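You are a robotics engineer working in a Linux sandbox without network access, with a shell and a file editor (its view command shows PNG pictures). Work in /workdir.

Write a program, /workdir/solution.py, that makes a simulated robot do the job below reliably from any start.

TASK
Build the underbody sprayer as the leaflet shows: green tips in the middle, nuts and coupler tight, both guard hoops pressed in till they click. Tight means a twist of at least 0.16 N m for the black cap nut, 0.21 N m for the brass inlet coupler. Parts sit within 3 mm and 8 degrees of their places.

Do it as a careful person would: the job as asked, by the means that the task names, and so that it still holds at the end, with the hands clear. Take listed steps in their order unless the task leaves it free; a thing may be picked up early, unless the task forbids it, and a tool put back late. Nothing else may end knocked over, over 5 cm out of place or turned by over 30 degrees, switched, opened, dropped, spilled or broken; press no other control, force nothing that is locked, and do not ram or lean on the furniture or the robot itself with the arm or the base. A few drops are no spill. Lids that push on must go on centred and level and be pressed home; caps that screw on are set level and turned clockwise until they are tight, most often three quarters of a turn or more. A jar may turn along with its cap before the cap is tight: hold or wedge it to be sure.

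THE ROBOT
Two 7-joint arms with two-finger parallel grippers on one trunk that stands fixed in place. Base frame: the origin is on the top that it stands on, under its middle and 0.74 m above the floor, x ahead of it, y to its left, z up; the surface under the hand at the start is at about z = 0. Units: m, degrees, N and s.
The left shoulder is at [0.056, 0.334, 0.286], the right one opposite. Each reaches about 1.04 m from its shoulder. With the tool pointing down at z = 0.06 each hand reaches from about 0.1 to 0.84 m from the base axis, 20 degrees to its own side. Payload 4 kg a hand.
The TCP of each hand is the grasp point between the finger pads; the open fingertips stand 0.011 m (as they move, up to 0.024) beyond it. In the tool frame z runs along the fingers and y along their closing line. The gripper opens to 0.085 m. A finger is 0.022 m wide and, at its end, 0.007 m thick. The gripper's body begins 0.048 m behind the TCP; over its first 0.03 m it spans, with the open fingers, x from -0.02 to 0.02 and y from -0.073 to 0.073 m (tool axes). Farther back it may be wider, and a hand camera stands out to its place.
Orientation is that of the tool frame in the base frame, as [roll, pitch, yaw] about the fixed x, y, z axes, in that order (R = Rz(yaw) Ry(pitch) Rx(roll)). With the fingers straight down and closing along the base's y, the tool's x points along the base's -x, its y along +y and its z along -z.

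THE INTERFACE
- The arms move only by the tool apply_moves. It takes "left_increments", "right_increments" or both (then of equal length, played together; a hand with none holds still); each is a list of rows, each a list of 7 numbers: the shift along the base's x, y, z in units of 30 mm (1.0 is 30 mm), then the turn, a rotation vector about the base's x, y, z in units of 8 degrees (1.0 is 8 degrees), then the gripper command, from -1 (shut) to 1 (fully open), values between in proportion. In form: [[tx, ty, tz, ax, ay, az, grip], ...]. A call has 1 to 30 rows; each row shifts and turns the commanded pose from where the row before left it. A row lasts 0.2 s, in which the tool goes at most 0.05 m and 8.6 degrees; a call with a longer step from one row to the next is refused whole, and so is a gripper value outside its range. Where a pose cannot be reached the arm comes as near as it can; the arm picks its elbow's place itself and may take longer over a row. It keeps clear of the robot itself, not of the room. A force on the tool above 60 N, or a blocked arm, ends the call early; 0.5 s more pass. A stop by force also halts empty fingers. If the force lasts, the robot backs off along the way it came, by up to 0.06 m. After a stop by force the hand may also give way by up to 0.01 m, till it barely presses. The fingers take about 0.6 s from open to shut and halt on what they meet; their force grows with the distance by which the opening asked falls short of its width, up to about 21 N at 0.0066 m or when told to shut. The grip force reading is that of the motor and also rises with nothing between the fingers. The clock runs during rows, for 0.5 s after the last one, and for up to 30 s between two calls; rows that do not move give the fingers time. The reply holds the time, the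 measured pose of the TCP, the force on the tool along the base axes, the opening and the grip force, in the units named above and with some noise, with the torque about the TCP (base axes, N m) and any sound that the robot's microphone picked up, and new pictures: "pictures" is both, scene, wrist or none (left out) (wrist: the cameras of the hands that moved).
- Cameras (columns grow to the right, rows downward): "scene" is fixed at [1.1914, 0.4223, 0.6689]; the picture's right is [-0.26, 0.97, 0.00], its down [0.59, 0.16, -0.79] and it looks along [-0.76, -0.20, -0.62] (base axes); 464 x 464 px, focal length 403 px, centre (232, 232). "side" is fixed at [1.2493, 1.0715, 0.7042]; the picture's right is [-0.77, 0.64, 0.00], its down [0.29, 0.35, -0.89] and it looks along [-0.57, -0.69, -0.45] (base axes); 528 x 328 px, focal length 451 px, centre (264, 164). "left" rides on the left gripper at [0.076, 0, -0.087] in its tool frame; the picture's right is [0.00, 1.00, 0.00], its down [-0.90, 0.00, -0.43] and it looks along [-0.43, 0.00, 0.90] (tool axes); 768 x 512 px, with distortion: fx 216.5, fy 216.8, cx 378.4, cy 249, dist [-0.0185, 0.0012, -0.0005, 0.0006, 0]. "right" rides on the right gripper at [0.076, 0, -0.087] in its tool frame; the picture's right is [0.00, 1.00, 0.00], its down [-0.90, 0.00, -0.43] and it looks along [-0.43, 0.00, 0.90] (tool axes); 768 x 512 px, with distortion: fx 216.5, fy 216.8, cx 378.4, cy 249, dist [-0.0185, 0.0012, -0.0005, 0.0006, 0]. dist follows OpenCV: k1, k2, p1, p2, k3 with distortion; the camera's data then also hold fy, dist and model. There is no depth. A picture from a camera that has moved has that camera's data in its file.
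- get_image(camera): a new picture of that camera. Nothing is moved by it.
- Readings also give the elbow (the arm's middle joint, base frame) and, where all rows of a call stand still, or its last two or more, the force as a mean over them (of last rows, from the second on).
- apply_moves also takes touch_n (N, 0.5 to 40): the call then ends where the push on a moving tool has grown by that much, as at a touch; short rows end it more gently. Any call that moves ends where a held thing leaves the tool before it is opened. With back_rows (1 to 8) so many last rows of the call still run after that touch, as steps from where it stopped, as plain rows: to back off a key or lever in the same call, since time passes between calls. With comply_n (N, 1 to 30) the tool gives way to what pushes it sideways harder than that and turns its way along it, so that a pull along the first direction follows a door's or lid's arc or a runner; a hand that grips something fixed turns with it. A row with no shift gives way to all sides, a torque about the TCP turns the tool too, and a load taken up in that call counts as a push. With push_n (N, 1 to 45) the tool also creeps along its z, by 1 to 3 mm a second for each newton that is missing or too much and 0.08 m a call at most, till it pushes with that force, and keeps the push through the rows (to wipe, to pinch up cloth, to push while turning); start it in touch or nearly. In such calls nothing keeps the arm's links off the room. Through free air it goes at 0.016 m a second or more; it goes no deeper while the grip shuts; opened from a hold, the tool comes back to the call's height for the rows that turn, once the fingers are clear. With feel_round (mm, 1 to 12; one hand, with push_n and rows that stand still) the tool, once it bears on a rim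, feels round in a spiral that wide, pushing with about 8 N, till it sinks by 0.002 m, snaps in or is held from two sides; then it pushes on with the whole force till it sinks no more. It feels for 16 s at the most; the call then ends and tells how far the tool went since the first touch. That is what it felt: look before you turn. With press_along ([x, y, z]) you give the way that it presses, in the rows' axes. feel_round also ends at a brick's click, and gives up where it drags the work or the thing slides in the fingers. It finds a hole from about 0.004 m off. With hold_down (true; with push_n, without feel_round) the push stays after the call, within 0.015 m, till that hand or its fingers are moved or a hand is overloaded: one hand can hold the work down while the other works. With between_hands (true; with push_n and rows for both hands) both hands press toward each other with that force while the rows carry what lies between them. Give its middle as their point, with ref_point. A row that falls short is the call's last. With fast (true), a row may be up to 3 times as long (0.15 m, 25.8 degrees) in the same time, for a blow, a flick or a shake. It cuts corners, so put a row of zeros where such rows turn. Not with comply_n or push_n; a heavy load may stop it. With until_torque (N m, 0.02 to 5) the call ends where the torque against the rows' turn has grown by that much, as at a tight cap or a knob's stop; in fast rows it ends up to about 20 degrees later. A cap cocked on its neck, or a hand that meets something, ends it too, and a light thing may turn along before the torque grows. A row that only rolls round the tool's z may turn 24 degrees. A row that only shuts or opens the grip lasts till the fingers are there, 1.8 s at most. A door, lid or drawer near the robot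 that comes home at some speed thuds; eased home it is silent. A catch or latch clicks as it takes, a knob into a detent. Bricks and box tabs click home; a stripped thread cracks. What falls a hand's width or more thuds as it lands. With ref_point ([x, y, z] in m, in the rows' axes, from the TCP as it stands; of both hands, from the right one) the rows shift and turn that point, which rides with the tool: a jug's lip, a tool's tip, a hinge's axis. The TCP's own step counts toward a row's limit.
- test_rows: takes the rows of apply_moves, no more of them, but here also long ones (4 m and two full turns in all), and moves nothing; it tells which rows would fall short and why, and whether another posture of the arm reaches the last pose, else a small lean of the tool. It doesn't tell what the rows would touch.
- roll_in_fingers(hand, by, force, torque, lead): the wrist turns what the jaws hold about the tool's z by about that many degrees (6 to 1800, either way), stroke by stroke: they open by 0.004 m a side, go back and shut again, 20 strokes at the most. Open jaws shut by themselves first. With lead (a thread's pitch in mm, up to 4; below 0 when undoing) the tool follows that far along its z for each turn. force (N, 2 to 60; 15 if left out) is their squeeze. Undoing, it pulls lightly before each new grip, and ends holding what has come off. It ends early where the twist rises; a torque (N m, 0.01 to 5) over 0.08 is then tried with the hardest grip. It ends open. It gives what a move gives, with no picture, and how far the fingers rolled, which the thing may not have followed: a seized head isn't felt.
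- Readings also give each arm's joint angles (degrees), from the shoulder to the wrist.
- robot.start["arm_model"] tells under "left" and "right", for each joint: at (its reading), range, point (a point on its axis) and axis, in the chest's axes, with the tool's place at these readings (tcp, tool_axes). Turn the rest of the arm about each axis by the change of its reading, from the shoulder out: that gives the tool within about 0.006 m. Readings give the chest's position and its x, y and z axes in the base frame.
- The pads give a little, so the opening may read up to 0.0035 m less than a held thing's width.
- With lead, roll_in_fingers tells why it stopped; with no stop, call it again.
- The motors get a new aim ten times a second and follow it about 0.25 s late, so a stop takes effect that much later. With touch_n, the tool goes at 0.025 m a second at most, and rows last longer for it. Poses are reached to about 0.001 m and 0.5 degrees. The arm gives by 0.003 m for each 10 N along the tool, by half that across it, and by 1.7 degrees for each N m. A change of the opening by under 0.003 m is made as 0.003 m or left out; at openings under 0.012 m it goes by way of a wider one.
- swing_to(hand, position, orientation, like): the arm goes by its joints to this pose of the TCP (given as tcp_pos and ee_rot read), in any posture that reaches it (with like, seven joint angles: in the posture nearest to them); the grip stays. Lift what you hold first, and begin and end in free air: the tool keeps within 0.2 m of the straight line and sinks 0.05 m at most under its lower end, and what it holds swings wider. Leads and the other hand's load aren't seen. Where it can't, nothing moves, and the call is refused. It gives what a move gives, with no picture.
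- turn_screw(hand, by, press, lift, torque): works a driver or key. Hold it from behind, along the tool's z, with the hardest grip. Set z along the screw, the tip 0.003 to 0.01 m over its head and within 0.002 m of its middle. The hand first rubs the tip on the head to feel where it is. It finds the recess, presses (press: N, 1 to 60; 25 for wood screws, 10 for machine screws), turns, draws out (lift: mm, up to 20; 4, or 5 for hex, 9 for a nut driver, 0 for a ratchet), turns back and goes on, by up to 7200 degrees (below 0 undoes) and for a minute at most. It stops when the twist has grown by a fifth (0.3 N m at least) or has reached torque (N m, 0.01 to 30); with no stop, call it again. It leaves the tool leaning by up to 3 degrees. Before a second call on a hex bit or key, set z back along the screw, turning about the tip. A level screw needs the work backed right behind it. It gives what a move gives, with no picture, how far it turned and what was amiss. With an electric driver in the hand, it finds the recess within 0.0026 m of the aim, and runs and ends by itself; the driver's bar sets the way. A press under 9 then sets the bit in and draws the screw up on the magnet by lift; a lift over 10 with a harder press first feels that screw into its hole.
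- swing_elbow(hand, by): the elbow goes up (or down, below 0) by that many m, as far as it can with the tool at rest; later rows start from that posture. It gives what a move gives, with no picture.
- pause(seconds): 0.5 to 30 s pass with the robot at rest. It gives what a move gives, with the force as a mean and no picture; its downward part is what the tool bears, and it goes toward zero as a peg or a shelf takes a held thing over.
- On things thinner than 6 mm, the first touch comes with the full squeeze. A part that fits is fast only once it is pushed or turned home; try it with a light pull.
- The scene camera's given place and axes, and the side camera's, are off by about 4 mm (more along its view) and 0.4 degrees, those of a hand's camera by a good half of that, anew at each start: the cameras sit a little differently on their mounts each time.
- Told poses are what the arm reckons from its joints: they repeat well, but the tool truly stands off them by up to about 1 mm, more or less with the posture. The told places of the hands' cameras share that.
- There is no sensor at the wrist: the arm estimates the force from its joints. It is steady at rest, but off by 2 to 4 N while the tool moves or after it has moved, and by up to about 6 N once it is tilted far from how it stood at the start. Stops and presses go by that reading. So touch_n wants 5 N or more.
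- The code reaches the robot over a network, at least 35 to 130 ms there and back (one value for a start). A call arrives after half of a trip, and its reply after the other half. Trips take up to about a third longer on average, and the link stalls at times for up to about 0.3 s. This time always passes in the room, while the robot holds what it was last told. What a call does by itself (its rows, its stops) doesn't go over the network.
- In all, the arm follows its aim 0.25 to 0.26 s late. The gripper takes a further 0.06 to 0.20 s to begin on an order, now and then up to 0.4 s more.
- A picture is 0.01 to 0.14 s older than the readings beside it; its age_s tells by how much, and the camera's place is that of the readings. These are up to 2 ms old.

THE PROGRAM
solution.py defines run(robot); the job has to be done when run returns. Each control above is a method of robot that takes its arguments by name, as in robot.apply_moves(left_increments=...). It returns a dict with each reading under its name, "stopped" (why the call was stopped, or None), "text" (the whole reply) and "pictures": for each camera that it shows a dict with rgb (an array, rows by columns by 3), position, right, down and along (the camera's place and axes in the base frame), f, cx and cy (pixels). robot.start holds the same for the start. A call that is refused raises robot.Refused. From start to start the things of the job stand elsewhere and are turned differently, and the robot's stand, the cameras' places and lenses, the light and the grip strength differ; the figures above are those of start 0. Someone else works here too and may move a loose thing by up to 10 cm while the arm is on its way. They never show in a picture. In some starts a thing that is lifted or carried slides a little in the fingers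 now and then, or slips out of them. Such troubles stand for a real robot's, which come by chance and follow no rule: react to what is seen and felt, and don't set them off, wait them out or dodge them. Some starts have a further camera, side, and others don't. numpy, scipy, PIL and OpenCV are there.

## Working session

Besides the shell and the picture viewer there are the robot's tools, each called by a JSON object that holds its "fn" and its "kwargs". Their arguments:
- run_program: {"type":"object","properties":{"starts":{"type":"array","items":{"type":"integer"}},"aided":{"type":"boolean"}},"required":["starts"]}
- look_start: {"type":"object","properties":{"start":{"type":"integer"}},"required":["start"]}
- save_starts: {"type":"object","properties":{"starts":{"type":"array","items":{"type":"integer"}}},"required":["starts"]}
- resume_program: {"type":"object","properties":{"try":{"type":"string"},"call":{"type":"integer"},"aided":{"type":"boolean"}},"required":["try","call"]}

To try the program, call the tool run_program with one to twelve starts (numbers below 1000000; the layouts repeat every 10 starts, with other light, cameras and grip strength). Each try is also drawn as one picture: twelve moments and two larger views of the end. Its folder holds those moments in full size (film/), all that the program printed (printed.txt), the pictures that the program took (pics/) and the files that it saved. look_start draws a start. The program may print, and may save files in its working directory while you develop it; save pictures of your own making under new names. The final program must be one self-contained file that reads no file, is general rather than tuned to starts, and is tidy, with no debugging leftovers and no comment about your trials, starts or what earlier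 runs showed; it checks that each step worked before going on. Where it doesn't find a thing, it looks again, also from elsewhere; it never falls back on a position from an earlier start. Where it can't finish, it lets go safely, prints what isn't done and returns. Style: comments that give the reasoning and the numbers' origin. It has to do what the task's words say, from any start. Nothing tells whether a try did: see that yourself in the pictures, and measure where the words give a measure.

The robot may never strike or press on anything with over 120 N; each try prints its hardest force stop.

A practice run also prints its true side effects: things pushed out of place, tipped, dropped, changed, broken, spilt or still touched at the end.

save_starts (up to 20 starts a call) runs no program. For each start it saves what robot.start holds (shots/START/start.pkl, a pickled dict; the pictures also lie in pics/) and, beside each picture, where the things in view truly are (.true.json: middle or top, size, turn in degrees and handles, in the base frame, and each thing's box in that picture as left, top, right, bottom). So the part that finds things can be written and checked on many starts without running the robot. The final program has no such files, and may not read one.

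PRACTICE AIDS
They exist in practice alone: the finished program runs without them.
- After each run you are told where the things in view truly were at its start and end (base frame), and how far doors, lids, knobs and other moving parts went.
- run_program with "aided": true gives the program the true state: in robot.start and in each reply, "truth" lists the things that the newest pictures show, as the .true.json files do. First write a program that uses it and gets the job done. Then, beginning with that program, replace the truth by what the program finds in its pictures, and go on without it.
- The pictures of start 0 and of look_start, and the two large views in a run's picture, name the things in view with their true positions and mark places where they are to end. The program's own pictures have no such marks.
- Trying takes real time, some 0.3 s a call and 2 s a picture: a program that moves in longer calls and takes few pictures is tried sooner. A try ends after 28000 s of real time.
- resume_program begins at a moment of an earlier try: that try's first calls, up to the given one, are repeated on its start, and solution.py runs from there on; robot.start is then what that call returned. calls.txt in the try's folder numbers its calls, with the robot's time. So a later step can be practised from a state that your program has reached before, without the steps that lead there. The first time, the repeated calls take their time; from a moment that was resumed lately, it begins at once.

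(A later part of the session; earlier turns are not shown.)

```bash
cd /workdir && cat src/4_parts.py src/5_bench.py
```

```text
# ---------------------------------------------------------------- the loose parts

class Kind:
    """A sort of part. Its shape is a list of cone pieces: end, end, radius, radius, is it steel.

    The part's own z runs from its base to its top as it sits on the bar, and `middle` is the
    height of the middle of its coloured pieces. `rests` are the tilts at which it can lie still.
    """

    def __init__(self, family, colour, pieces, middle, rests):
        self.family, self.colour, self.rests, self.middle = family, colour, rests, middle * MM
        self.name = f'{colour} {family}'
        self.ends = np.array([[a, b] for a, b, *_ in pieces]) * MM
        self.radii = np.array([piece[2:4] for piece in pieces]) * MM
        self.steel = [piece[4] for piece in pieces]
        self.rims = np.array([np.vstack([end + radius * circle(unit(ends[1] - ends[0]))
                                         for end, radius in zip(ends, radii)])
                              for ends, radii in zip(self.ends, self.radii)])
        self.size = np.linalg.norm(self.rims - self.middle * UP, axis=-1).max()


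def turned(*steps):
    return [(s0 * UP, s1 * UP, r0, r1, steel) for s0, s1, r0, r1, steel in steps]


def hoop_pieces():
    """A rod of 10 mm, bent twice; the legs stand 90 mm apart along the hoop's y."""
    bend = [(0, 27 + 18 * np.cos(a), 75 + 18 * np.sin(a)) for a in np.radians([0, 30, 60, 90])]
    half = np.array([(0, 45, 0)] + bend)
    path = np.vstack([half, half[::-1] * [1, -1, 1]])
    return [(a, b, 5, 5, False) for a, b in zip(path, path[1:])]


STRAINER = turned((0, 24, 6.75, 6.75, True), (24, 31, 9.3, 9.3, False))
TIP = turned((0, 6, 3.25, 3.25, False), (6, 8.5, 9.3, 9.3, False),
             (8.5, 20, 6.25, 6.25, False), (20, 22, 6.25, 4.5, False), (22, 22.2, 2.6, 2.6, True))
RED, BLUE = (Kind('strainer', colour, STRAINER, 27.5, (0, 83, 180)) for colour in ('red', 'blue'))
GREEN, YELLOW = (Kind('tip', colour, TIP, 11, (0, 45, 105, 180)) for colour in ('green', 'yellow'))
NUT = Kind('nut', 'black', turned((0, 25, 16, 16, False)), 12.5, (0, 90))
COUPLER = Kind('coupler', 'brass', turned((0, 25, 16, 16, False), (25, 38, 7, 7, True),
                                          (38, 52, 5.5, 5.5, True)), 12.5, (0, 90))
HOOP = Kind('hoop', 'orange', hoop_pieces(), 70, (0,))
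HOOP_PATTERN = [('orange', 97, 1, [(0, y) for y in (-26, -13, 0, 13, 26)]),
                ('orange', 75, 1, [(0, -45), (0, 45)]), ('orange', 45, 1, [(0, -45), (0, 45)])]


@dataclass(eq=False)
class Part:
    """A part in the room; its top leans by `tilt` toward `yaw`."""
    kind: Kind
    middle: np.ndarray
    yaw: float = 0.0
    tilt: float = 0.0
    score: float = 0.0

    @property
    def frame(self):
        ahead = heading(self.yaw)
        cos, sin = np.cos(np.radians(self.tilt)), np.sin(np.radians(self.tilt))
        return np.array([cos * ahead - sin * UP, np.cross(UP, ahead), sin * ahead + cos * UP])

    @property
    def upright(self):
        return self.tilt == 0

    def carry(self, points):
        return (points - self.kind.middle * UP) @ self.frame + self.middle

    def at(self, height):
        return self.carry(height * UP)

    def resting(self, floor):
        lowest = self.carry(self.kind.rims)[..., 2].min()
        return replace(self, middle=self.middle + (floor - lowest) * UP)

    def rods(self):
        ends = self.carry(self.kind.ends).reshape(-1, 6)
        return np.c_[ends, self.kind.radii.max(1)]


class Patch:
    """What a view shows round a point, laid on the level through that point."""
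    FINE = 4   # outlines are drawn this much finer than the cells, to place them between pixels

    def __init__(self, view, kind, centre, top):
        self.eye, self.centre = view.eye, centre
        self.cell = max(0.0008, kind.size / 55)
        self.count = int((1.25 * kind.size + 0.012) / self.cell) * 2 + 1
        steps = (np.arange(self.count) - self.count // 2) * self.cell
        points = centre + np.stack([*np.meshgrid(steps, steps), np.zeros((self.count,) * 2)], -1)
        pixels = view.project(points)
        self.known = view.sample(view.free, pixels)
        if kind is NUT:   # the floor beyond the table's edge is as dark as a nut
            behind = self.eye + (points - self.eye) * self.eye[2] / (self.eye[2] - centre[2])
            self.known *= read_map(top, behind) > 0.99
        colour = view.sample(view.mask(kind.colour), pixels)

        # Steel has no colour of its own; it only differs from what it lies on.
        looks = np.stack([view.sample(layer, pixels) for layer in (view.u, view.v, view.light)], -1)
        ground = np.median(looks[self.known >= np.median(self.known)], 0)
        steel = ramp(np.linalg.norm((looks - ground) * [1.5, 1.5, 1], axis=-1), 0.12, 0.3)
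        steel *= ramp(np.hypot(looks[..., 0], looks[..., 1]), 0.4, 0.25) * (1 - colour)
        self.seen = np.dstack([colour, steel])

    def draw(self, part):
        rays = part.carry(part.kind.rims) - self.eye
        flat = self.eye + rays * (self.centre[2] - self.eye[2]) / np.minimum(rays[..., 2:], -MM)
        cells = (flat - self.centre)[..., :2] / self.cell + self.count / 2
        corners = np.clip((cells * self.FINE - 0.5) * 16, -1e6, 1e6).round().astype(np.int32)
        canvas = np.zeros((self.count * self.FINE,) * 2 + (2,), np.uint8)
        for i in np.argsort(-np.linalg.norm(rays.mean(1), axis=1)):
            paint = (0, 255) if part.kind.steel[i] else (255, 0)
            cv2.fillConvexPoly(canvas, cv2.convexHull(corners[i]), paint, shift=4)
        return cv2.resize(canvas, (self.count,) * 2, interpolation=cv2.INTER_AREA) / 255

    def misfit(self, part):
        return ((self.draw(part) - self.seen) * self.known[..., None] * [1, 0.6]).ravel()

    def overlap(self, part):
        """The areas of 'both' and 'either' for drawn and seen colour, up to 4 mm round the part."""
        drawn, seen = self.draw(part)[..., 0], self.seen[..., 0]
        near = self.known * cv2.dilate(drawn, np.ones((2 * round(0.004 / self.cell) + 1,) * 2))
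        return (np.minimum(drawn, seen) * near).sum(), (np.maximum(drawn, seen) * near).sum()


def agreement(part, patches):
    both, either = np.sum([patch.overlap(part) for patch in patches], 0)
    return both / (either + 10)


def fit_part(part, patches, floor):
    """Moves a part till its outline fits best; returns the remaining misfit and the part.

    A lying part may be propped on a ring or a rim, so its tilt and height are free as well.
    """
    def shifted(by):
        x, y, yaw, tilt, lift = np.pad(by, (0, 5 - len(by)))
        moved = replace(part, middle=part.middle + [x * MM, y * MM, 0],
                        yaw=part.yaw + yaw * turn, tilt=part.tilt + tilt * turn)
        return moved.resting(floor + lift * MM)

    def misfit(by):
        return np.concatenate([patch.misfit(shifted(by)) for patch in patches] + [stiff * by])

    turn = np.degrees(MM / part.kind.size)   # a step moves the outline by about a millimetre
    free = 5 if 10 < part.tilt < 170 else 3 if part.kind is HOOP else 2
    stiff = np.array([0, 0, 0, 0.7, 1.5])[:free]
    by, errors = np.zeros(free), misfit(np.zeros(free))
    for probe in 2, 2, 1, 1, 0.5, 0.5, 0.3:
        slopes = np.array([misfit(by + probe * way) - misfit(by - probe * way)
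                           for way in np.eye(free)]) / (2 * probe)
        step = -np.linalg.solve(slopes @ slopes.T + 0.1 * np.eye(free), slopes @ errors)
        # Where outlines barely overlap the step comes out short, so longer ones are tried too.
        tries = [(by + length * step, misfit(by + length * step)) for length in (0.5, 1, 2, 4)]
        by, errors = min(tries + [(by, errors)], key=lambda pair: pair[1] @ pair[1])
    found = shifted(by)
    found.score = agreement(found, patches)
    return errors @ errors, found


def centred(part, view):
    """Shadows blur a standing nut's colour, so it is placed by the edges of its top."""
    if part.kind is NUT and part.upright:
        top = part.at(0.025)
        edges = np.vstack([ring_edge(0, 0, top[2] / MM, radius) for radius in (7, 16)])
        part.middle[:2] = fit_edges([view], edges, np.r_[top[:2], 0], reaches=(3, 2, 1.5))[0][:2]
    return part


def best_views(views, point, count):
    """The nearest views that have the point well in the picture."""
    around = point + 0.015 * circle(count=6)
    clear = [view for view in views if view.sees(around).all()]
    return sorted(clear, key=lambda view: np.linalg.norm(view.eye - point))[:count]


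def identify(seen, views, top, floor):
    """Tries all the ways in which a part could rest so as to show its colour where it was seen."""
    kind, point = seen.kind, seen.middle
    patches = [Patch(view, kind, point, top) for view in views]
    ray = point - views[0].eye
    fits = []
    for tilt in kind.rests:
        guesses = []
        for yaw in seen.yaw + np.arange(0, 360, 30 if 0 < tilt < 180 else 360):
            guess = Part(kind, point, yaw, tilt).resting(floor)
            guess.middle = point + ray * (guess.middle[2] - point[2]) / ray[2]
            guesses.append((sum((patch.misfit(guess) ** 2).sum() for patch in patches), guess))
        for _, guess in sorted(guesses, key=lambda pair: pair[0])[:2]:
            misfit, part = fit_part(guess, patches, floor)
            if part.upright:
                fits.append((misfit, part))
            elif 20 < part.tilt < 160 or part.tilt == 180:
                fits.append((1.15 * misfit, part))   # there are many such ways to fit by chance
    return min(fits, key=lambda pair: pair[0])[1]


def sightings(kind, views, top):
    """Guesses for parts where the views agree on their colour, the clearest first."""
    if kind is HOOP:
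        maps = [(*matches(views, HOOP_PATTERN, range(0, 180, 4)), 0.074)]
    else:
        blur = 2.5 if kind in (NUT, COUPLER) else 1.2
        maps = [(cv2.GaussianBlur(level_map(views, kind.colour, z), (0, 0), blur), 0 * top, z)
                for z in ((0.03, 0.01) if kind.family == 'strainer' else (0.016,))]
    # The trunk is as black as a nut, and hides the table behind it.
    ahead = (cv2.erode(top, np.ones((5, 5))) > 0) & (MAP[..., 0] > -0.08)
    ahead &= np.hypot(np.maximum(MAP[..., 0], 0), MAP[..., 1]) > 0.08
    found = []
    for level, yaws, z in maps:
        level = level + 1e-4 * (MAP[..., 0] + MAP[..., 1] / 7).astype(np.float32)   # breaks ties
        peaks = (level == cv2.dilate(level, np.ones((7, 7)))) & (level > 0.35) & ahead
        found += [Part(kind, np.r_[xy, z], float(yaw), 0, value)
                  for xy, yaw, value in zip(MAP[peaks], yaws[peaks], level[peaks])]
    return sorted(found, key=lambda part: -part.score)


def gap(points, rods):
    """For each point its distance to the nearest rod (rows of end, end and radius)."""
    starts, spans = rods[:, :3], rods[:, 3:6] - rods[:, :3]
    lengths = np.linalg.norm(spans, axis=1)
    ways = spans / lengths[:, None]
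    along = points @ ways.T - (starts * ways).sum(1)
    square = (points ** 2).sum(1)[:, None] - 2 * points @ starts.T + (starts ** 2).sum(1)
    beside = np.sqrt(np.maximum(square - along ** 2, 0)) - rods[:, 6]
    beyond = np.maximum(-along, along - lengths)
    return np.where((beside > 0) & (beyond > 0), np.hypot(beside, beyond),
                    np.maximum(beside, beyond)).min(1)


# ---------------------------------------------------------------- what is where

@dataclass(eq=False)
class Seat:
    """A place on the bar. A part's base meets it at `entry`, sinks to `rest` and ends at `home`."""
    kind: Kind
    spot: tuple
    entry: float
    rest: float
    home: float
    under: 'Seat' = None
    filled: bool = False   # the part is in it
    done: bool = False     # and has been seen there, screwed tight or clicked home
    turned: float = 0.0    # how far a cap has been screwed
    failures: int = 0      # of screwing or pressing


def leaflet_steps():
    """The leaflet's steps 2 to 5. The heights were felt with the parts in the fingers."""
    strainers = [Seat(kind, spot, PORT_TOP * MM, 0.0555, 0.0555)
                 for kind, spot in zip([BLUE] * 4 + [RED], PORTS)]
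    tips = [Seat(kind, under.spot, 0.0865, 0.0805, 0.0805, under)
            for kind, under in zip([YELLOW, GREEN, GREEN, YELLOW], strainers)]
    caps = [Seat(NUT, under.spot, 0.1025, 0.074, 0.0685, under) for under in tips]
    caps.append(Seat(COUPLER, PORTS[4], 0.0865, 0.071, 0.065, strainers[4]))
    hoops = [Seat(HOOP, (x, 0), SOCKET_TOP * MM, 0.032, 0.030) for x in (-FOOT_X, FOOT_X)]
    return [strainers, tips, caps, hoops]


def posts(spots, height, radius):
    return [(x, y, 0, x, y, height, radius) for x, y in spots]


# Whatever is in the hand's way is a set of rods: end, end and radius.
BAR_RODS = ([(-165, -12, 38, 165, -12, 38, 17), (0, 0, 38, 0, 60, 38, 17)]
            + [(x, -66, 17, x, 66, 17, 17) for x in (-FOOT_X, FOOT_X)]
            + posts(SOCKETS, SOCKET_TOP, 11.5) + posts(PORTS, 66, 15) + posts(PORTS, PORT_TOP, 11))
RIM = [(91.3, 136.3), (-91.3, 136.3), (-91.3, -136.3), (91.3, -136.3)]
TRAY_RODS = ([(*a, z, *b, z, 1.6) for a, b in zip(RIM, RIM[1:] + RIM) for z in (3, 7, 10.6)]
             + posts(STRAINER_RINGS, 16, 10.3) + posts(TIP_RINGS, 11.5, 6.3))
LEAFLET_RODS = [(-LEAFLET_HALF - 5, z / 2 + 12, z, LEAFLET_HALF + 5, z / 2 + 12, z, 17)
                for z in range(10, LEAFLET_TOP, 25)]
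TRUNK_RODS = posts([(0, 0)], 700, 30) + posts([(0, 0)], 120, 65) + posts([(60, 330)], 340, 52)


def placed_rods(rods, place):
    rods = np.array(rods) * MM
    return np.c_[placed(rods[:, :3], place), placed(rods[:, 3:6], place), rods[:, 6]]


class Bench:
    """What the robot knows of the things on the table."""

    def __init__(self):
        self.steps = leaflet_steps()
        self.seats = sum(self.steps, [])
        self.bar = self.tray = self.leaflet = self.top = self.room = None
        self.loose = []

    def open_seats(self):
        """What is left of the leaflet's first unfinished step."""
        left = [[seat for seat in step if not seat.done and seat.failures < 3] for step in self.steps]
        return next(filter(None, left), [])

    def read_fixtures(self, views):
        """Finds them roughly, which is enough to move about and to aim the next views."""
        self.bar = search(views, BAR_PATTERN)
        self.tray = search(views, TRAY_PATTERN)
        self.leaflet = search(views, LEAFLET_PATTERN)

    def read_parts(self, views, kinds):
        self.top, self.room = find_top(views)
        self.loose = []
        for kind in kinds:
            wanted = sum(seat.kind is kind and not seat.filled for seat in self.seats)
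            for seen in sightings(kind, views, self.top)[:4 * wanted + 12]:
                if sum(part.kind is kind for part in self.loose) == wanted:
                    break
                near = best_views(views, seen.middle, 3)
                if len(near) > 1 and not self.known(seen):
                    part = identify(seen, near, self.top, self.ground(seen))
                    if part.score > 0.6 and not self.known(part):
                        self.loose.append(part)

    def refresh(self, target, view):
        """Refits a part from straight above, and the tray and the standing parts round it."""
        if in_tray(target.middle, self.tray, 0.04):
            tray, _, share = fit_edges([view], TRAY_EDGES, self.tray, reaches=(3, 1.5))
            if share < 0.15:
                raise Trouble('the tray is not where it was')
            self.tray = tray
        for part in self.loose:
            near = part.upright and apart(part.middle, target.middle) < 0.06 and part.kind is not HOOP
            if part is target or (near and best_views([view], part.middle, 1)):
                patch = Patch(view, part.kind, part.middle, self.top)
                _, found = fit_part(part, [patch], self.ground(part))
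                if found.score > 0.6 and part.upright:
                    part.middle, part.yaw = found.middle, found.yaw
                elif found.score < (0.6 if part is target else 0.2):
                    raise Trouble(f'the {part.kind.name} is not where it was')
        centred(target, view)

    def locate(self, seat, view):
        """The part as it is to sit, placed by what a view shows of the seat itself."""
        part = self.mounted(seat)
        if seat.under:
            under = self.see_mounted(seat.under, view)
            if not under:
                seat.under.done = False
                raise Trouble(f'the {seat.under.kind.name} is not where it was')
            part.middle[:2] = under.middle[:2]
            return part
        edges = FOOT_EDGES if seat.kind is HOOP else ring_edge(0, 0, PORT_TOP, BORE_FROM_ABOVE)
        place, _, share = fit_edges([view], edges, np.r_[part.middle[:2], part.yaw])
        if share < (0.3 if seat.kind is HOOP else 0.4):
            raise Trouble(f'the seat for the {seat.kind.name} is not where it was')
        part.middle[:2], part.yaw = place[:2], place[2]
        return part

    def see_mounted(self, seat, view):
        """The part in its seat, or None if it is not seen there."""
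        part = self.mounted(seat)
        _, found = fit_part(part, [Patch(view, seat.kind, part.middle, self.top)], part.at(0)[2])
        if found.score > 0.5 and apart(found.middle, part.middle) < 0.006:
            return centred(found, view)
        return None

    def known(self, part):
        """Whether the part would lie in something that is known already."""
        point, room = (part.at(0.093), 0.02) if part.kind is HOOP else (part.middle, 0.002)
        return gap(point[None], self.rods(tray=False))[0] < room

    def floor(self, points):
        return TRAY_FLOOR * MM * in_tray(points, self.tray)

    def ground(self, part):
        """What a part rests on; the floor of the hoops' holder is as thick as the tray's."""
        return TRAY_FLOOR * MM if part.kind is HOOP else self.floor(part.middle)

    def mounted(self, seat):
        """The part as it sits in its seat."""
        base = seat.home if seat.done else seat.rest
        middle = placed([*np.multiply(seat.spot, MM), base + seat.kind.middle], self.bar)
        return Part(seat.kind, middle, self.bar[2])

    def rods(self, without=(), tray=True):
        parts = [part for part in self.loose if part not in without]
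        parts += [self.mounted(seat) for seat in self.seats if seat.filled and seat not in without]
        return np.vstack([placed_rods(BAR_RODS, self.bar), placed_rods(TRUNK_RODS, (0, 0, 0)),
                          placed_rods(LEAFLET_RODS, self.leaflet)]
                         + [placed_rods(TRAY_RODS, self.tray)] * tray
                         + [part.rods() for part in parts])

    def clearance(self, pose, balls, rods):
        """How near the hand and the forearm come to the rods, or to the surface under them."""
        wrist, elbow = wrist_and_elbow(pose)
        points = np.vstack([pose[:3] + balls[:, :3] @ rot(*pose[3:]).T,
                            np.linspace(wrist, elbow, 5)])
        room = np.minimum(gap(points, rods), points[:, 2] - self.floor(points) + MM)
        return (room - np.r_[balls[:, 3], [0.05] * 5]).min()

    def route(self, start, goal, balls):
        """The lowest clear way: straight, or up, across and down."""
        rods, best = self.rods(), (-np.inf,)
        wanted = min([0.018] + [0.8 * self.clearance(end, balls, rods) for end in (start, goal)])
        for height in 0, 0.13, 0.17, 0.21, 0.26, 0.32, 0.4:
            way = [start] + [within_reach(raised(end, height - end[2]))
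                             for end in (start, goal) if height > end[2] + 0.005] + [goal]
            room = min(self.clearance(pose, balls, rods) for a, b in zip(way, way[1:])
                       for pose in np.linspace(a, b, int(np.linalg.norm(
                           (b - a) * [1, 1, 1, 0.002, 0.004, 0.004]) / 0.015) + 2))
            if room >= wanted:
                return way[1:]
            best = max(best, (room, -height, way[1:]))
        return best[2]
```

```bash
cd /workdir && cat src/6_plan.py src/7_caps.py
```

```text
# ---------------------------------------------------------------- choosing grips

HOVER = 0.045   # the hand comes straight down from this much higher
TILTS = (0, 7, -7, 14, -14, 21, -21, 28)

# Standing parts: the width gripped, the fingertips' height over the base, and how much higher
# they must be for each unit of slope. That clears rings, the tray's rim and a tip's flange.
# A hoop is taken deep in the fingers, where it does not slide when pressed.
STANDING = {'strainer': (0.0186, 0.023, 0.003), 'tip': (0.0125, 0.0108, 0.007),
            'nut': (0.032, 0.009, 0.011), 'coupler': (0.032, 0.009, 0.011),
            'hoop': (0.010, 0.066, 0.0)}


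def ways_to_turn(part):
    """Lists (height and width of the grip, the tilt to set the part down at, cost).

    Fingers that lean 45 degrees one way can lean as much the other way, and so stand a part up.
    A tip needs two goes: by its flange till it rests on its stub, then by its body.
    """
    if part.kind.family == 'tip':
        flange, body = (0.00725, 0.0186), (0.0155, 0.0125)
        if part.tilt < 80:
            return [(*body, 0, 0), (*flange, 45, 8)]
        return [(*flange, 45, 0), (*flange, 105, 8)]
    hold = (part.kind.middle, STANDING[part.kind.family][0])
    return [(*hold, 0, 0), (*hold, part.kind.rests[1], 8)]


@dataclass
class Grasp:
    """How to take a part. With a goal, it is to be set down again as that, the tool at `axes`."""
    part: Part
    pose: np.ndarray
    width: float
    opening: float
    cost: float
    goal: Part = None
    axes: np.ndarray = None
    seat: Seat = None

    @property
    def balls(self):
        return hand_balls(self.opening, self.width)


def crowding(room):
    """The cost of passing things this closely; places are known to about a millimetre."""
    return max(0, 4 - room / MM) ** 2 / 4


def standing_pose(part, yaw, tilt, higher=0.0):
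    width, height, per_slope = STANDING[part.kind.family]
    tips = part.at(height + higher + per_slope * abs(np.tan(np.radians(tilt))))
    return np.r_[tips - finger_reach(width) * rot(yaw, tilt)[:, 2], yaw, tilt, 0]


def yaws_for(part):
    if part.kind is HOOP:   # the fingers shut across its top bar
        return wrap(part.yaw + np.array([-90.0, 90.0]))
    return np.arange(-170.0, 171, 10)


def seat_yaws(bench, seat, tilt):
    """The longest run of yaws at which the hand can work at a seat with this tilt."""
    part, rods = bench.mounted(seat), bench.rods(without=[seat])
    rods = rods[np.hypot(*(rods[:, :2] - part.middle[:2]).T) > 0.005]   # not the seat's own port
    width = STANDING[seat.kind.family][0]
    runs = [[]]
    for yaw in yaws_for(part):
        pose = standing_pose(part, yaw, tilt)
        if (reachable(pose) and reachable(raised(pose, HOVER))
                and bench.clearance(pose, hand_balls(width + 0.012, width), rods) > 0.005):
            runs[-1].append(yaw)
        else:
            runs.append([])
    return max(runs, key=len)


def working_range(bench, seat):
    """The tilt, and the first and the last yaw, for the longest clockwise stroke at a seat."""
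    cap, runs = seat.kind in (NUT, COUPLER), []
    for tilt in TILTS:
        yaws = seat_yaws(bench, seat, tilt)
        if len(yaws) >= (8 if cap else 1):
            runs.append((min(len(yaws), 13) - abs(tilt) / 4, tilt, yaws))
    if not runs:
        raise Trouble(f'there is no room at the seat for the {seat.kind.name}')
    _, tilt, yaws = max(runs)
    ahead = bearing(bench.mounted(seat).middle)
    if not cap:
        return tilt, *[min(yaws, key=lambda yaw: abs(yaw - ahead))] * 2
    last = np.clip(ahead - 80, yaws[0], max(yaws[0], yaws[-1] - 160))
    return tilt, min(last + 160, yaws[-1]), last


def plan_taking(bench, part, seat, like=None):
    """The best grasp of a standing part that also lets the hand put it in its seat."""
    width, rods = STANDING[part.kind.family][0], bench.rods(without=[part])
    options = []
    for tilt in TILTS:
        if not seat_yaws(bench, seat, tilt):
            continue
        for yaw, higher, spare in product(yaws_for(part), (0, 0.0025), (0.005, 0.0025)):
            pose = standing_pose(part, yaw, tilt, higher)
            cost = (0.06 * abs(tilt) + 0.006 * abs(yaw - bearing(pose)) + 300 * (higher - spare)
                    + 1.5 + (0 if like is None else 0.02 * np.linalg.norm(pose[3:] - like[3:])))
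            options.append(Grasp(part, pose, width, width + 2 * spare, cost))
    best = None
    for grasp in sorted(options, key=lambda grasp: grasp.cost):
        if best and grasp.cost > best.cost:
            break
        if reachable(grasp.pose):
            grasp.cost += crowding(bench.clearance(grasp.pose, grasp.balls, rods))
            best = grasp if not best or grasp.cost < best.cost else best
    return best


def free_spots(bench, part):
    """Bare places on the table where the arm works at ease, the handiest first."""
    cells = MAP[::8, ::8][bench.room[::8, ::8] > 0.05]
    spots = np.c_[cells, np.zeros(len(cells))]
    room = np.minimum(gap(spots + 0.02 * UP, bench.rods(without=[part])), 0.08)
    out = np.linalg.norm(cells - SHOULDER[:2], axis=1)
    cost = abs(out - 0.47) - 4 * room + 0.2 * np.linalg.norm(cells - part.middle[:2], axis=1)
    return [spots[i] for i in np.argsort(cost) if room[i] > 0.03][:60]


def plan_setting_down(bench, part, spots, tilt, lean, way, inside, balls):
    """Where the hand, leaning by `lean`, can leave the part so that it is easy to take again."""
    rods, best = bench.rods(without=[part]), (np.inf, None, None)
    for (rank, spot), turn in product(enumerate(spots), (0, 30, -30, 60, -60, 90, -90, 115, -115)):
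        cost, yaw = 0.03 * rank + 0.006 * abs(turn), bearing(spot) + turn
        if cost > best[0]:
            continue
        goal = Part(part.kind, spot, wrap(yaw + 90 - 90 * way), tilt).resting(0)
        pose = np.r_[goal.middle - rot(yaw, lean) @ inside, yaw, lean, 0]
        poses = [pose, raised(pose, HOVER)]
        if tilt:   # to stand it up from there, the hand will come from the side of its top
            poses.append(np.r_[goal.middle + 0.012 * UP, wrap(goal.yaw + 180), 48, 0])
        if all(map(reachable, poses)):
            room = min(bench.clearance(pose, balls[balls[:, 3] > 0], rods) for pose in poses)
            cost += crowding(room - 0.004)
            if cost < best[0]:
                best = cost, goal, rot(yaw, lean)
    return best


def plan_turning(bench, part, like=None):
    """The best way to take a part and set it down standing, or at least lying more handily."""
    options = []
    for (height, width, tilt, cost), way, lean in product(ways_to_turn(part), (-1, 1),
                                                          range(-42, 61, 6)):
        end_lean = lean + way * (part.tilt - tilt)
        if not -48 <= end_lean <= 63 or (part.tilt > 150 and tilt == 0):
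            continue
        # A lying part is gripped across; rolled about its axis a little, the hand reaches farther.
        for spin in (0, 8, -8, 16, -16) if 0 < part.tilt < 180 else range(0, 360, 20):
            axes = (Rotation.from_rotvec(spin * part.frame[2], degrees=True).as_matrix()
                    @ rot(part.yaw + (90 - 90 * way), lean))
            for depth, side in product((0.007, 0.005, 0.003, 0.0015), (0, -0.003, 0.003, -0.006, 0.006)):
                point = np.array([side, 0, finger_reach(width) - depth])
                pose = make_pose(part.at(height) - axes @ point, axes)
                price = (cost + 0.0005 * ((lean - 8) ** 2 + (end_lean - 8) ** 2) + 0.1 * abs(pose[5])
                         + 0.006 * abs(pose[3] - bearing(pose)) + 400 * (0.007 - depth)
                         + 150 * abs(side)
                         + (0 if like is None else 0.02 * np.linalg.norm(pose[3:] - like[3:])))
                options.append((price, pose, width, tilt, end_lean, way))

    # The part's own wider pieces are in the fingers' way too.
    others, spots, endings, best = bench.rods(without=[part]), free_spots(bench, part), {}, None
    for price, pose, width, tilt, end_lean, way in sorted(options, key=lambda option: option[0]):
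        if best and price > best.cost:
            break
        if not reachable(pose):
            continue
        rods = np.vstack([others] + [rod for rod in part.rods() if rod[6] > width / 2 + MM])
        inside = (part.middle - pose[:3]) @ rot(*pose[3:])
        cost, opening = min((price + extra + crowding(bench.clearance(
            pose, hand_balls(width + 2 * spare, width), rods) + 1.5 * MM), width + 2 * spare)
            for spare, extra in ((0.005, 0), (0.0025, 0.8)))
        if best and cost > best.cost:
            continue
        balls, key = hand_balls(width + 0.008, width), (width, tilt, end_lean, way)
        if key not in endings:
            endings[key] = plan_setting_down(bench, part, spots, tilt, end_lean, way, inside, balls)
        extra, goal, axes = endings[key]
        if goal:
            lowest = (goal.middle + (balls[:, :3] - inside) @ axes.T)[:, 2] - balls[:, 3]
            cost += extra + crowding(lowest.min() + 3.5 * MM)
            if not best or cost < best.cost:
                best = Grasp(part, pose, width, opening, cost, goal, axes)
    return best


def plan(bench, part, seat, like=None):
    grasp = plan_taking(bench, part, seat, like) if part.upright else None
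    if not grasp and part.kind is not HOOP:
        grasp = plan_turning(bench, part, like)
    return grasp and replace(grasp, seat=seat)


# ---------------------------------------------------------------- screwing

PITCH = 0.002 / 360                      # of the threads, for each degree
TIGHT = {NUT: 0.16, COUPLER: 0.21}       # N m, from the task


class Screwing:
    """Screws a cap down stroke by stroke. It meets its seat after 780 to 1200 degrees.

    There the fingers slip round it, at a twist that rises to about 0.4 N m once in 30 degrees.
    That is tight enough, and too little to strip the thread.
    """

    def __init__(self, arm, seat, cap, tilt):
        self.arm, self.seat, self.cap, self.tilt = arm, seat, cap, tilt
        self.idle = []   # readings of the twist while there is none

    def pose(self, yaw, further=0.0):
        sunk = min((self.seat.turned + further) * PITCH, self.seat.rest - self.seat.home)
        return raised(standing_pose(self.cap, yaw, self.tilt), -sunk)

    def turn(self, by, row=20.0, **options):
        """Turns the hand clockwise about the cap's axis; shut, it follows the thread down."""
        start, shut = self.arm.aim[3], self.arm.opening == 0
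        steps = np.linspace(0, by, int(abs(by) / (row + 0.1)) + 2)[1:]
        self.arm.follow([self.pose(start - step, shut * step) for step in steps],
                        fast=row > 8, **options)
        self.seat.turned += shut * (start - self.arm.aim[3])

    def feel(self):
        """Twists on through 30 degrees; returns the mean and the highest twist that it held.

        One reading is off by up to 0.1 N m, so only means of several count.
        """
        twists = []
        while len(twists) < 12 and (len(twists) != 4 or np.mean(twists) > 0.05):
            self.turn(2.5)
            twists.append(self.arm.twist - np.mean(self.idle))
        return np.mean(twists), np.convolve(twists, np.ones(3) / 3, 'valid').max()

    def run(self, first, last):
        """Begins with the open fingers round the cap, at yaw `first`."""
        arm, seat, before = self.arm, self.seat, 0.0
        for stroke in range(round(2000 / (first - last))):
            self.idle.append(arm.twist)
            arm.take_hold(self.cap.kind, STANDING[self.cap.kind.family][0])
            self.idle.append(arm.twist)
            if seat.turned > 700:
                # A cap that runs free takes under 0.03 N m, one on its seat 0.2 in the mean.
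                mean, peak = self.feel()
                if peak > TIGHT[seat.kind] and (mean > 0.17 or min(mean, before) > 0.1):
                    self.turn(35, row=7)   # makes sure of one whole slip on the seat
                    return
                before = mean
            if stroke == 0:   # pressed, so that the thread takes
                self.turn(min(arm.aim[3] - last, 120), row=7.5, push_n=5)
            elif seat.turned < 600:
                self.turn(arm.aim[3] - last)
            else:
                self.turn(arm.aim[3] - last, until_torque=0.3)
            arm.grip(0.041)
            self.idle.append(arm.twist)
            self.turn(arm.aim[3] - first)
        raise Trouble(f'the {seat.kind.name} does not get tight')
```

```bash
cd /workdir && cat src/8_job.py
```

```text
# ---------------------------------------------------------------- the job

# A part counts as inside its seat once it is no more than this above its rest.
SLACK = {'strainer': 0.010, 'tip': 0.003, 'nut': 0.004, 'coupler': 0.004, 'hoop': 0.007}
# Where to try again (mm, in the tool's x and y). The fingers centre a part along y only.
NUDGES = [(0, 0), (1, 0), (-1, 0), (0, 1), (0, -1), (2.2, 0), (-2.2, 0)]
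SMALL = (NUT, COUPLER, RED, BLUE, GREEN, YELLOW)


class Job:
    def __init__(self, robot):
        self.arm, self.bench = Arm(robot), Bench()
        self.mount = None     # the hand camera's error, once it is measured
        self.surveys = 0
        self.surveyed = ()    # the kinds whose places are known
        self.held = None      # the grasp whose part is in the fingers
        self.inside = None    # that part's middle, in the tool's frame
        self.load = np.zeros((0, 4))   # and its outline, as balls

    # -------- moving and looking

    def balls(self):
        opening = round(max(self.arm.opening, self.arm.width), 3)
        return np.vstack([hand_balls(opening, opening), self.load])

    def slipped(self):
        return self.held and self.arm.width < self.held.width - 0.0045

    def check_hold(self):
        if self.slipped():
            raise Trouble(f'the {self.held.part.kind.name} slipped out of the fingers')

    def travel(self, goal, **options):
        self.arm.go(*self.bench.route(self.arm.aim, goal, self.balls()), **options)
        self.check_hold()

    def view(self):
        mount = np.zeros(6) if self.mount is None else self.mount
        return View(self.arm.picture(), mount, self.arm.pose, self.arm.width)

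    def look_at(self, point, yaw, tilt, height=0.16):
        """Puts the camera straight over a point, or as near to that as there is room for."""
        axes, rods = rot(yaw, np.clip(tilt, -7, 21)), self.bench.rods()
        for higher, aside in sorted(product(np.arange(0, 0.25, 0.02), np.arange(0, 0.11, 0.025)), key=sum):
            eye = point + (height + higher) * UP + aside * heading(yaw)
            pose = within_reach(make_pose(eye - axes @ CAMERA, axes))
            if (self.bench.clearance(pose, self.balls(), rods) > 0.018
                    and apart(wrist_and_elbow(pose)[0], SHOULDER) > 0.12):
                break
        self.travel(pose, rest=1)
        return self.view()

    def look_at_seat(self, seat, yaw, tilt):
        middle = self.bench.mounted(seat).middle
        return self.look_at(np.r_[middle[:2], seat.entry], yaw, tilt, 0.24 if seat.kind is HOOP else 0.16)

    def survey(self, kinds):
        """Finds the bar and the parts of these kinds afresh, each time from other places."""
        bench, views = self.bench, []
        shift = 0.03 * heading(137 * self.surveys) * (self.surveys > 0)
        self.surveys += 1
        if self.mount is None:
            for pose in (0.35, 0.22, 0.33, 0, 0, 0), (0.45, 0.17, 0.33, -70, 0, 0):
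                self.arm.go(np.r_[shift, 0, 0, 0] + pose, rest=1)
                views.append(self.view())
            bench.read_fixtures(views)

        # Three sides of the bar show its place and, the first time, how the camera sits.
        middle = np.r_[bench.bar[:2], 0] + shift
        close = [self.look_at(middle + 0.07 * heading(yaw), yaw, tilt, 0.29)
                 for yaw, tilt in ((-75, 0), (65, 0), (0, 5))]
        views += close
        bar, mount, share = fit_edges(close, BAR_EDGES, search(views, BAR_PATTERN), self.mount is None)
        if share < 0.25:
            raise Trouble('the bar is not clearly seen')
        bench.bar = bar
        if self.mount is None:
            self.mount = mount
            for view in views:
                view.aim(mount)
        if kinds:
            views += self.view_hoops(views, shift) if HOOP in kinds else self.view_tray(views, shift)
            bench.leaflet = search(views, LEAFLET_PATTERN)
            bench.read_parts(views, kinds)
            self.surveyed = kinds

    def view_tray(self, views, shift):
        points = np.r_[self.bench.tray[:2], 0] + shift + [(-0.02, y, 0) for y in (-0.16, 0, 0.15)]
        close = [self.look_at(point, bearing(point) / 2, 8, 0.24) for point in points]
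        self.bench.tray, share = find_tray(views + close)
        if share < 0.15:
            raise Trouble('the tray is not clearly seen')
        return close

    def view_hoops(self, views, shift):
        """Looks closely where the other views show the most orange, leaving out a fitted hoop."""
        for seat, view in product(self.bench.steps[-1], views):
            if seat.filled:
                view.hide(view.project(self.bench.mounted(seat).carry(HOOP.rims).reshape(-1, 3)))
        orange = cv2.GaussianBlur(level_map(views, 'orange', 0.08), (0, 0), 10)
        middle = np.r_[MAP.reshape(-1, 2)[(orange * self.bench.top).argmax()], 0] + shift
        return [self.look_at(middle + step, max(yaw, bearing(middle) - 60), -7, 0.31)
                for step, yaw in (((0.1, 0.02, 0), -75), ((0, -0.07, 0), -90), ((0.05, 0, 0), -30))]

    # -------- taking and setting down

    def reach_for(self, kind, pose, opening):
        """Lowers the open fingers round a part."""
        arm = self.arm
        arm.opening = opening
        self.travel(raised(pose, HOVER))
        if arm.move(raised(pose, 0.004), pose, step=0.005, touch_n=8):
            if arm.pose[2] > pose[2] + 0.004:
                raise Trouble(f'the fingers met something beside the {kind.name}')
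            arm.go(raised(arm.aim, 0.001))

    def replan(self, grasp):
        better = plan(self.bench, grasp.part, grasp.seat, like=grasp.pose)
        if not better:
            raise Trouble(f'the {grasp.part.kind.name} is out of reach')
        return better

    def take(self, grasp):
        """Looks, grips and lifts. Does nothing more if the part lies otherwise than was thought."""
        arm, bench, part = self.arm, self.bench, grasp.part
        arm.opening = max(grasp.opening, 0.04)
        above = self.look_at(part.middle, *grasp.pose[3:5], 0.19 if part.kind is HOOP else 0.16)
        bench.refresh(part, above)
        grasp = self.replan(grasp)
        self.travel(raised(grasp.pose, HOVER), rest=1)

        # A second view tells how it lies, and that nobody has moved it meanwhile.
        found = identify(part, [above, self.view()], bench.top, bench.ground(part))
        if found.score < 0.55 or apart(found.middle, part.middle) > 0.006:
            raise Trouble(f'the {part.kind.name} is not where it was')
        if not (found.upright and part.upright):
            surprise = abs(found.tilt - part.tilt) > 20
            part.middle, part.yaw, part.tilt = found.middle, found.yaw, found.tilt
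            if surprise:
                return
            grasp = self.replan(grasp)
        self.reach_for(part.kind, grasp.pose, grasp.opening)
        arm.take_hold(part.kind, grasp.width)

        pose, axes = arm.pose, rot(*arm.pose[3:])
        self.held, self.inside = replace(grasp, pose=pose), (part.middle - pose[:3]) @ axes * [1, 0, 1]
        rims = part.carry(part.kind.rims[:, ::4].reshape(-1, 3))
        self.load = np.c_[(rims - pose[:3]) @ axes, np.zeros(len(rims))]
        bench.loose.remove(part)
        arm.go(raised(arm.aim, 0.02), raised(arm.aim, HOVER), step=0.008)
        self.check_hold()

    def carrying(self, part, axes):
        """The pose that brings the held part to where `part` is."""
        return make_pose(part.middle - axes @ self.inside, axes)

    def let_go(self):
        self.arm.grip(self.arm.width + 0.008)
        self.held, self.load = None, self.load[:0]

    def rise(self):
        self.arm.go(raised(self.arm.aim, 0.012), raised(self.arm.aim, HOVER), step=0.015)

    def give_up_hold(self):
        """Decides to set the held part down as it was, to be gripped afresh."""
        held = self.held
        way = 1 if abs(wrap(held.pose[3] - held.part.yaw)) < 90 else -1
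        _, held.goal, held.axes = plan_setting_down(
            self.bench, held.part, free_spots(self.bench, held.part), held.part.tilt,
            held.pose[4], way, self.inside, held.balls)
        if not held.goal:
            held.goal, held.axes = held.part, rot(*held.pose[3:])

    def set_down(self):
        goal, pose = self.held.goal, self.carrying(self.held.goal, self.held.axes)
        self.travel(raised(pose, HOVER))
        if not self.arm.move(raised(pose, 0.008), step=0.005, touch_n=8):
            self.arm.move(raised(pose, -0.002), step=0.001, touch_n=5)
        self.check_hold()
        self.let_go()
        self.bench.loose.append(goal)
        self.rise()

    # -------- putting parts in

    def put(self):
        """Sets the held part in its seat and lets go."""
        seat, (tilt, roll) = self.held.seat, self.held.pose[4:]
        yaws = seat_yaws(self.bench, seat, 7 * round(tilt / 7))
        if not yaws:
            return self.give_up_hold()
        _, first, _ = working_range(self.bench, seat)
        yaw = min(yaws, key=lambda other: abs(other - first))
        if seat.kind is HOOP:   # in line with the sockets, the hoop would hide one of them
            goal = self.bench.locate(seat, self.look_at_seat(seat, yaw - 45 * np.sign(yaw), 0))
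            yaw = min(yaws_for(goal), key=lambda other: abs(other - yaw))
        else:
            goal = self.bench.locate(seat, self.look_at_seat(seat, yaw, tilt))
        self.arm.clicked = False
        if not self.insert(seat, self.carrying(goal, rot(yaw, tilt, roll))):
            self.give_up_hold()
            raise Trouble(f'the {seat.kind.name} would not go in')
        self.let_go()
        seat.filled, seat.turned = True, 0.0
        self.rise()

    def insert(self, seat, pose):
        """Lowers the held part gently; where it lands on the rim, tries beside that."""
        arm, over = self.arm, raised(pose, seat.entry - seat.rest + 0.004)
        self.travel(raised(over, 0.016))
        for x, y in NUDGES:
            nudge = np.r_[placed([x * MM, y * MM, 0], (0, 0, pose[3])), 0, 0, 0]
            # The stop comes 0.3 s late, so slow rows keep the push under 10 N.
            if not arm.move(over + nudge, step=0.004, touch_n=8):
                arm.move(raised(pose, -0.002) + nudge, step=0.0012, touch_n=6)
            self.check_hold()
            if arm.pose[2] - pose[2] < SLACK[seat.kind.family]:
                return True
            over[2] = max(over[2], arm.pose[2] + 0.003)
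            arm.go(np.r_[arm.aim[:2], over[2:]], step=0.005)
        self.rise()
        return False

    def finish(self, seat):
        """Sees that the part is in its seat, then screws a cap tight or presses a hoop home."""
        tilt, yaw, last = working_range(self.bench, seat)
        part = self.bench.see_mounted(seat, self.look_at_seat(seat, yaw, tilt))
        if not part:
            seat.filled = False
            raise Trouble(f'the {seat.kind.name} is not seen in its seat')
        if seat.rest > seat.home:
            seat.failures += 1   # until it has worked
            width = STANDING[seat.kind.family][0]
            if seat.kind is HOOP:
                yaw = min(yaws_for(part), key=lambda other: abs(other - yaw))
                self.reach_for(HOOP, standing_pose(part, yaw, tilt), width + 0.016)
                self.arm.take_hold(HOOP, width)
                self.press()
            else:
                screwing = Screwing(self.arm, seat, part, tilt)
                self.reach_for(seat.kind, screwing.pose(yaw), width + 0.012)
                screwing.run(yaw, last)
            seat.done = True
            self.let_go()
            self.rise()
        seat.done = True

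    def press(self):
        """Presses a hoop home. Its clips take at about 25 N, and the arm gives 0.6 mm for each."""
        arm, start = self.arm, self.arm.aim
        for force in 30, 40:
            arm.move(raised(start, -0.03), step=0.0012, touch_n=force)
            arm.move(np.r_[start[:2], arm.pose[2], start[3:]], step=0.005)   # eases off
            if arm.clicked:
                return
        raise Trouble('the hoop did not click')

    # -------- the steps

    def next_grasp(self, seats):
        """The easiest grasp for any of the empty seats; standing parts go first and make room."""
        grasps = []
        for kind in dict.fromkeys(seat.kind for seat in seats):
            seat = max((seat for seat in seats if seat.kind is kind),
                       key=lambda seat: apart(self.bench.mounted(seat).middle, SHOULDER))
            grasps += [plan(self.bench, part, seat) for part in self.bench.loose if part.kind is kind]
        if any(grasps):
            return min(filter(None, grasps), key=lambda grasp: grasp.cost + 6 * bool(grasp.goal))

        # A part that is nowhere else may have dropped into its seat, or been overlooked there.
        for seat in seats:
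            tilt, yaw, _ = working_range(self.bench, seat)
            seat.filled = bool(self.bench.see_mounted(seat, self.look_at_seat(seat, yaw, tilt)))
        raise Trouble(f'no {seats[0].kind.name} is found within reach')

    def advance(self, seats):
        """Does the next thing toward finishing these seats."""
        filled = [seat for seat in seats if seat.filled]
        if self.held and self.held.goal:
            self.set_down()
        elif filled:
            self.finish(filled[0])
        elif self.held and self.held.seat in seats:
            self.put()
        elif self.held:
            self.give_up_hold()
        elif seats[0].kind not in self.surveyed:
            self.survey((HOOP,) if seats[0].kind is HOOP else SMALL)
        else:
            self.take(self.next_grasp(seats))

    def get_clear(self):
        """Opens the fingers unless they carry something, and rises."""
        arm = self.arm
        arm.aim = arm.pose
        if arm.opening == 0 and (self.slipped() or not self.held):
            self.let_go()
        arm.move(raised(arm.aim, 0.02), within_reach(raised(arm.aim, 0.07)), step=0.015)

    def recover(self, seats):
        """After any trouble nothing is taken for granted, least of all the bar's place."""
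        self.get_clear()
        self.surveyed = ()
        self.survey(() if self.held else (HOOP,) if seats[0].kind is HOOP else SMALL)

    def build(self):
        troubles, lost = 0, False
        for _ in range(250):
            seats = self.bench.open_seats()
            if not seats or troubles > 16:
                break
            try:
                if lost:
                    self.recover(seats)
                else:
                    self.advance(seats)
                lost = False
            except (Trouble, self.arm.robot.Refused) as trouble:
                print(f'Trying again: {trouble}.')
                troubles, lost = troubles + 1, True

    def withdraw(self):
        """Sets down what is still held, and lifts the hand clear of everything."""
        try:
            self.get_clear()
            if self.held:
                self.give_up_hold()
                self.set_down()
        except (Trouble, self.arm.robot.Refused) as trouble:
            print(f'While clearing the hand: {trouble}.')
        self.arm.move(within_reach(raised(self.arm.aim, max(0.3 - self.arm.aim[2], 0))))


def run(robot):
    job = Job(robot)
    job.arm.get_ready()
    job.build()
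    job.withdraw()
    for seat in job.bench.seats:
        if not seat.done:
            state = 'is in its seat but not known to be fast' if seat.filled else 'is not fitted'
            print(f'Not done: one {seat.kind.name} {state}.')
    if all(seat.done for seat in job.bench.seats):
        print('The sprayer is built.')
```

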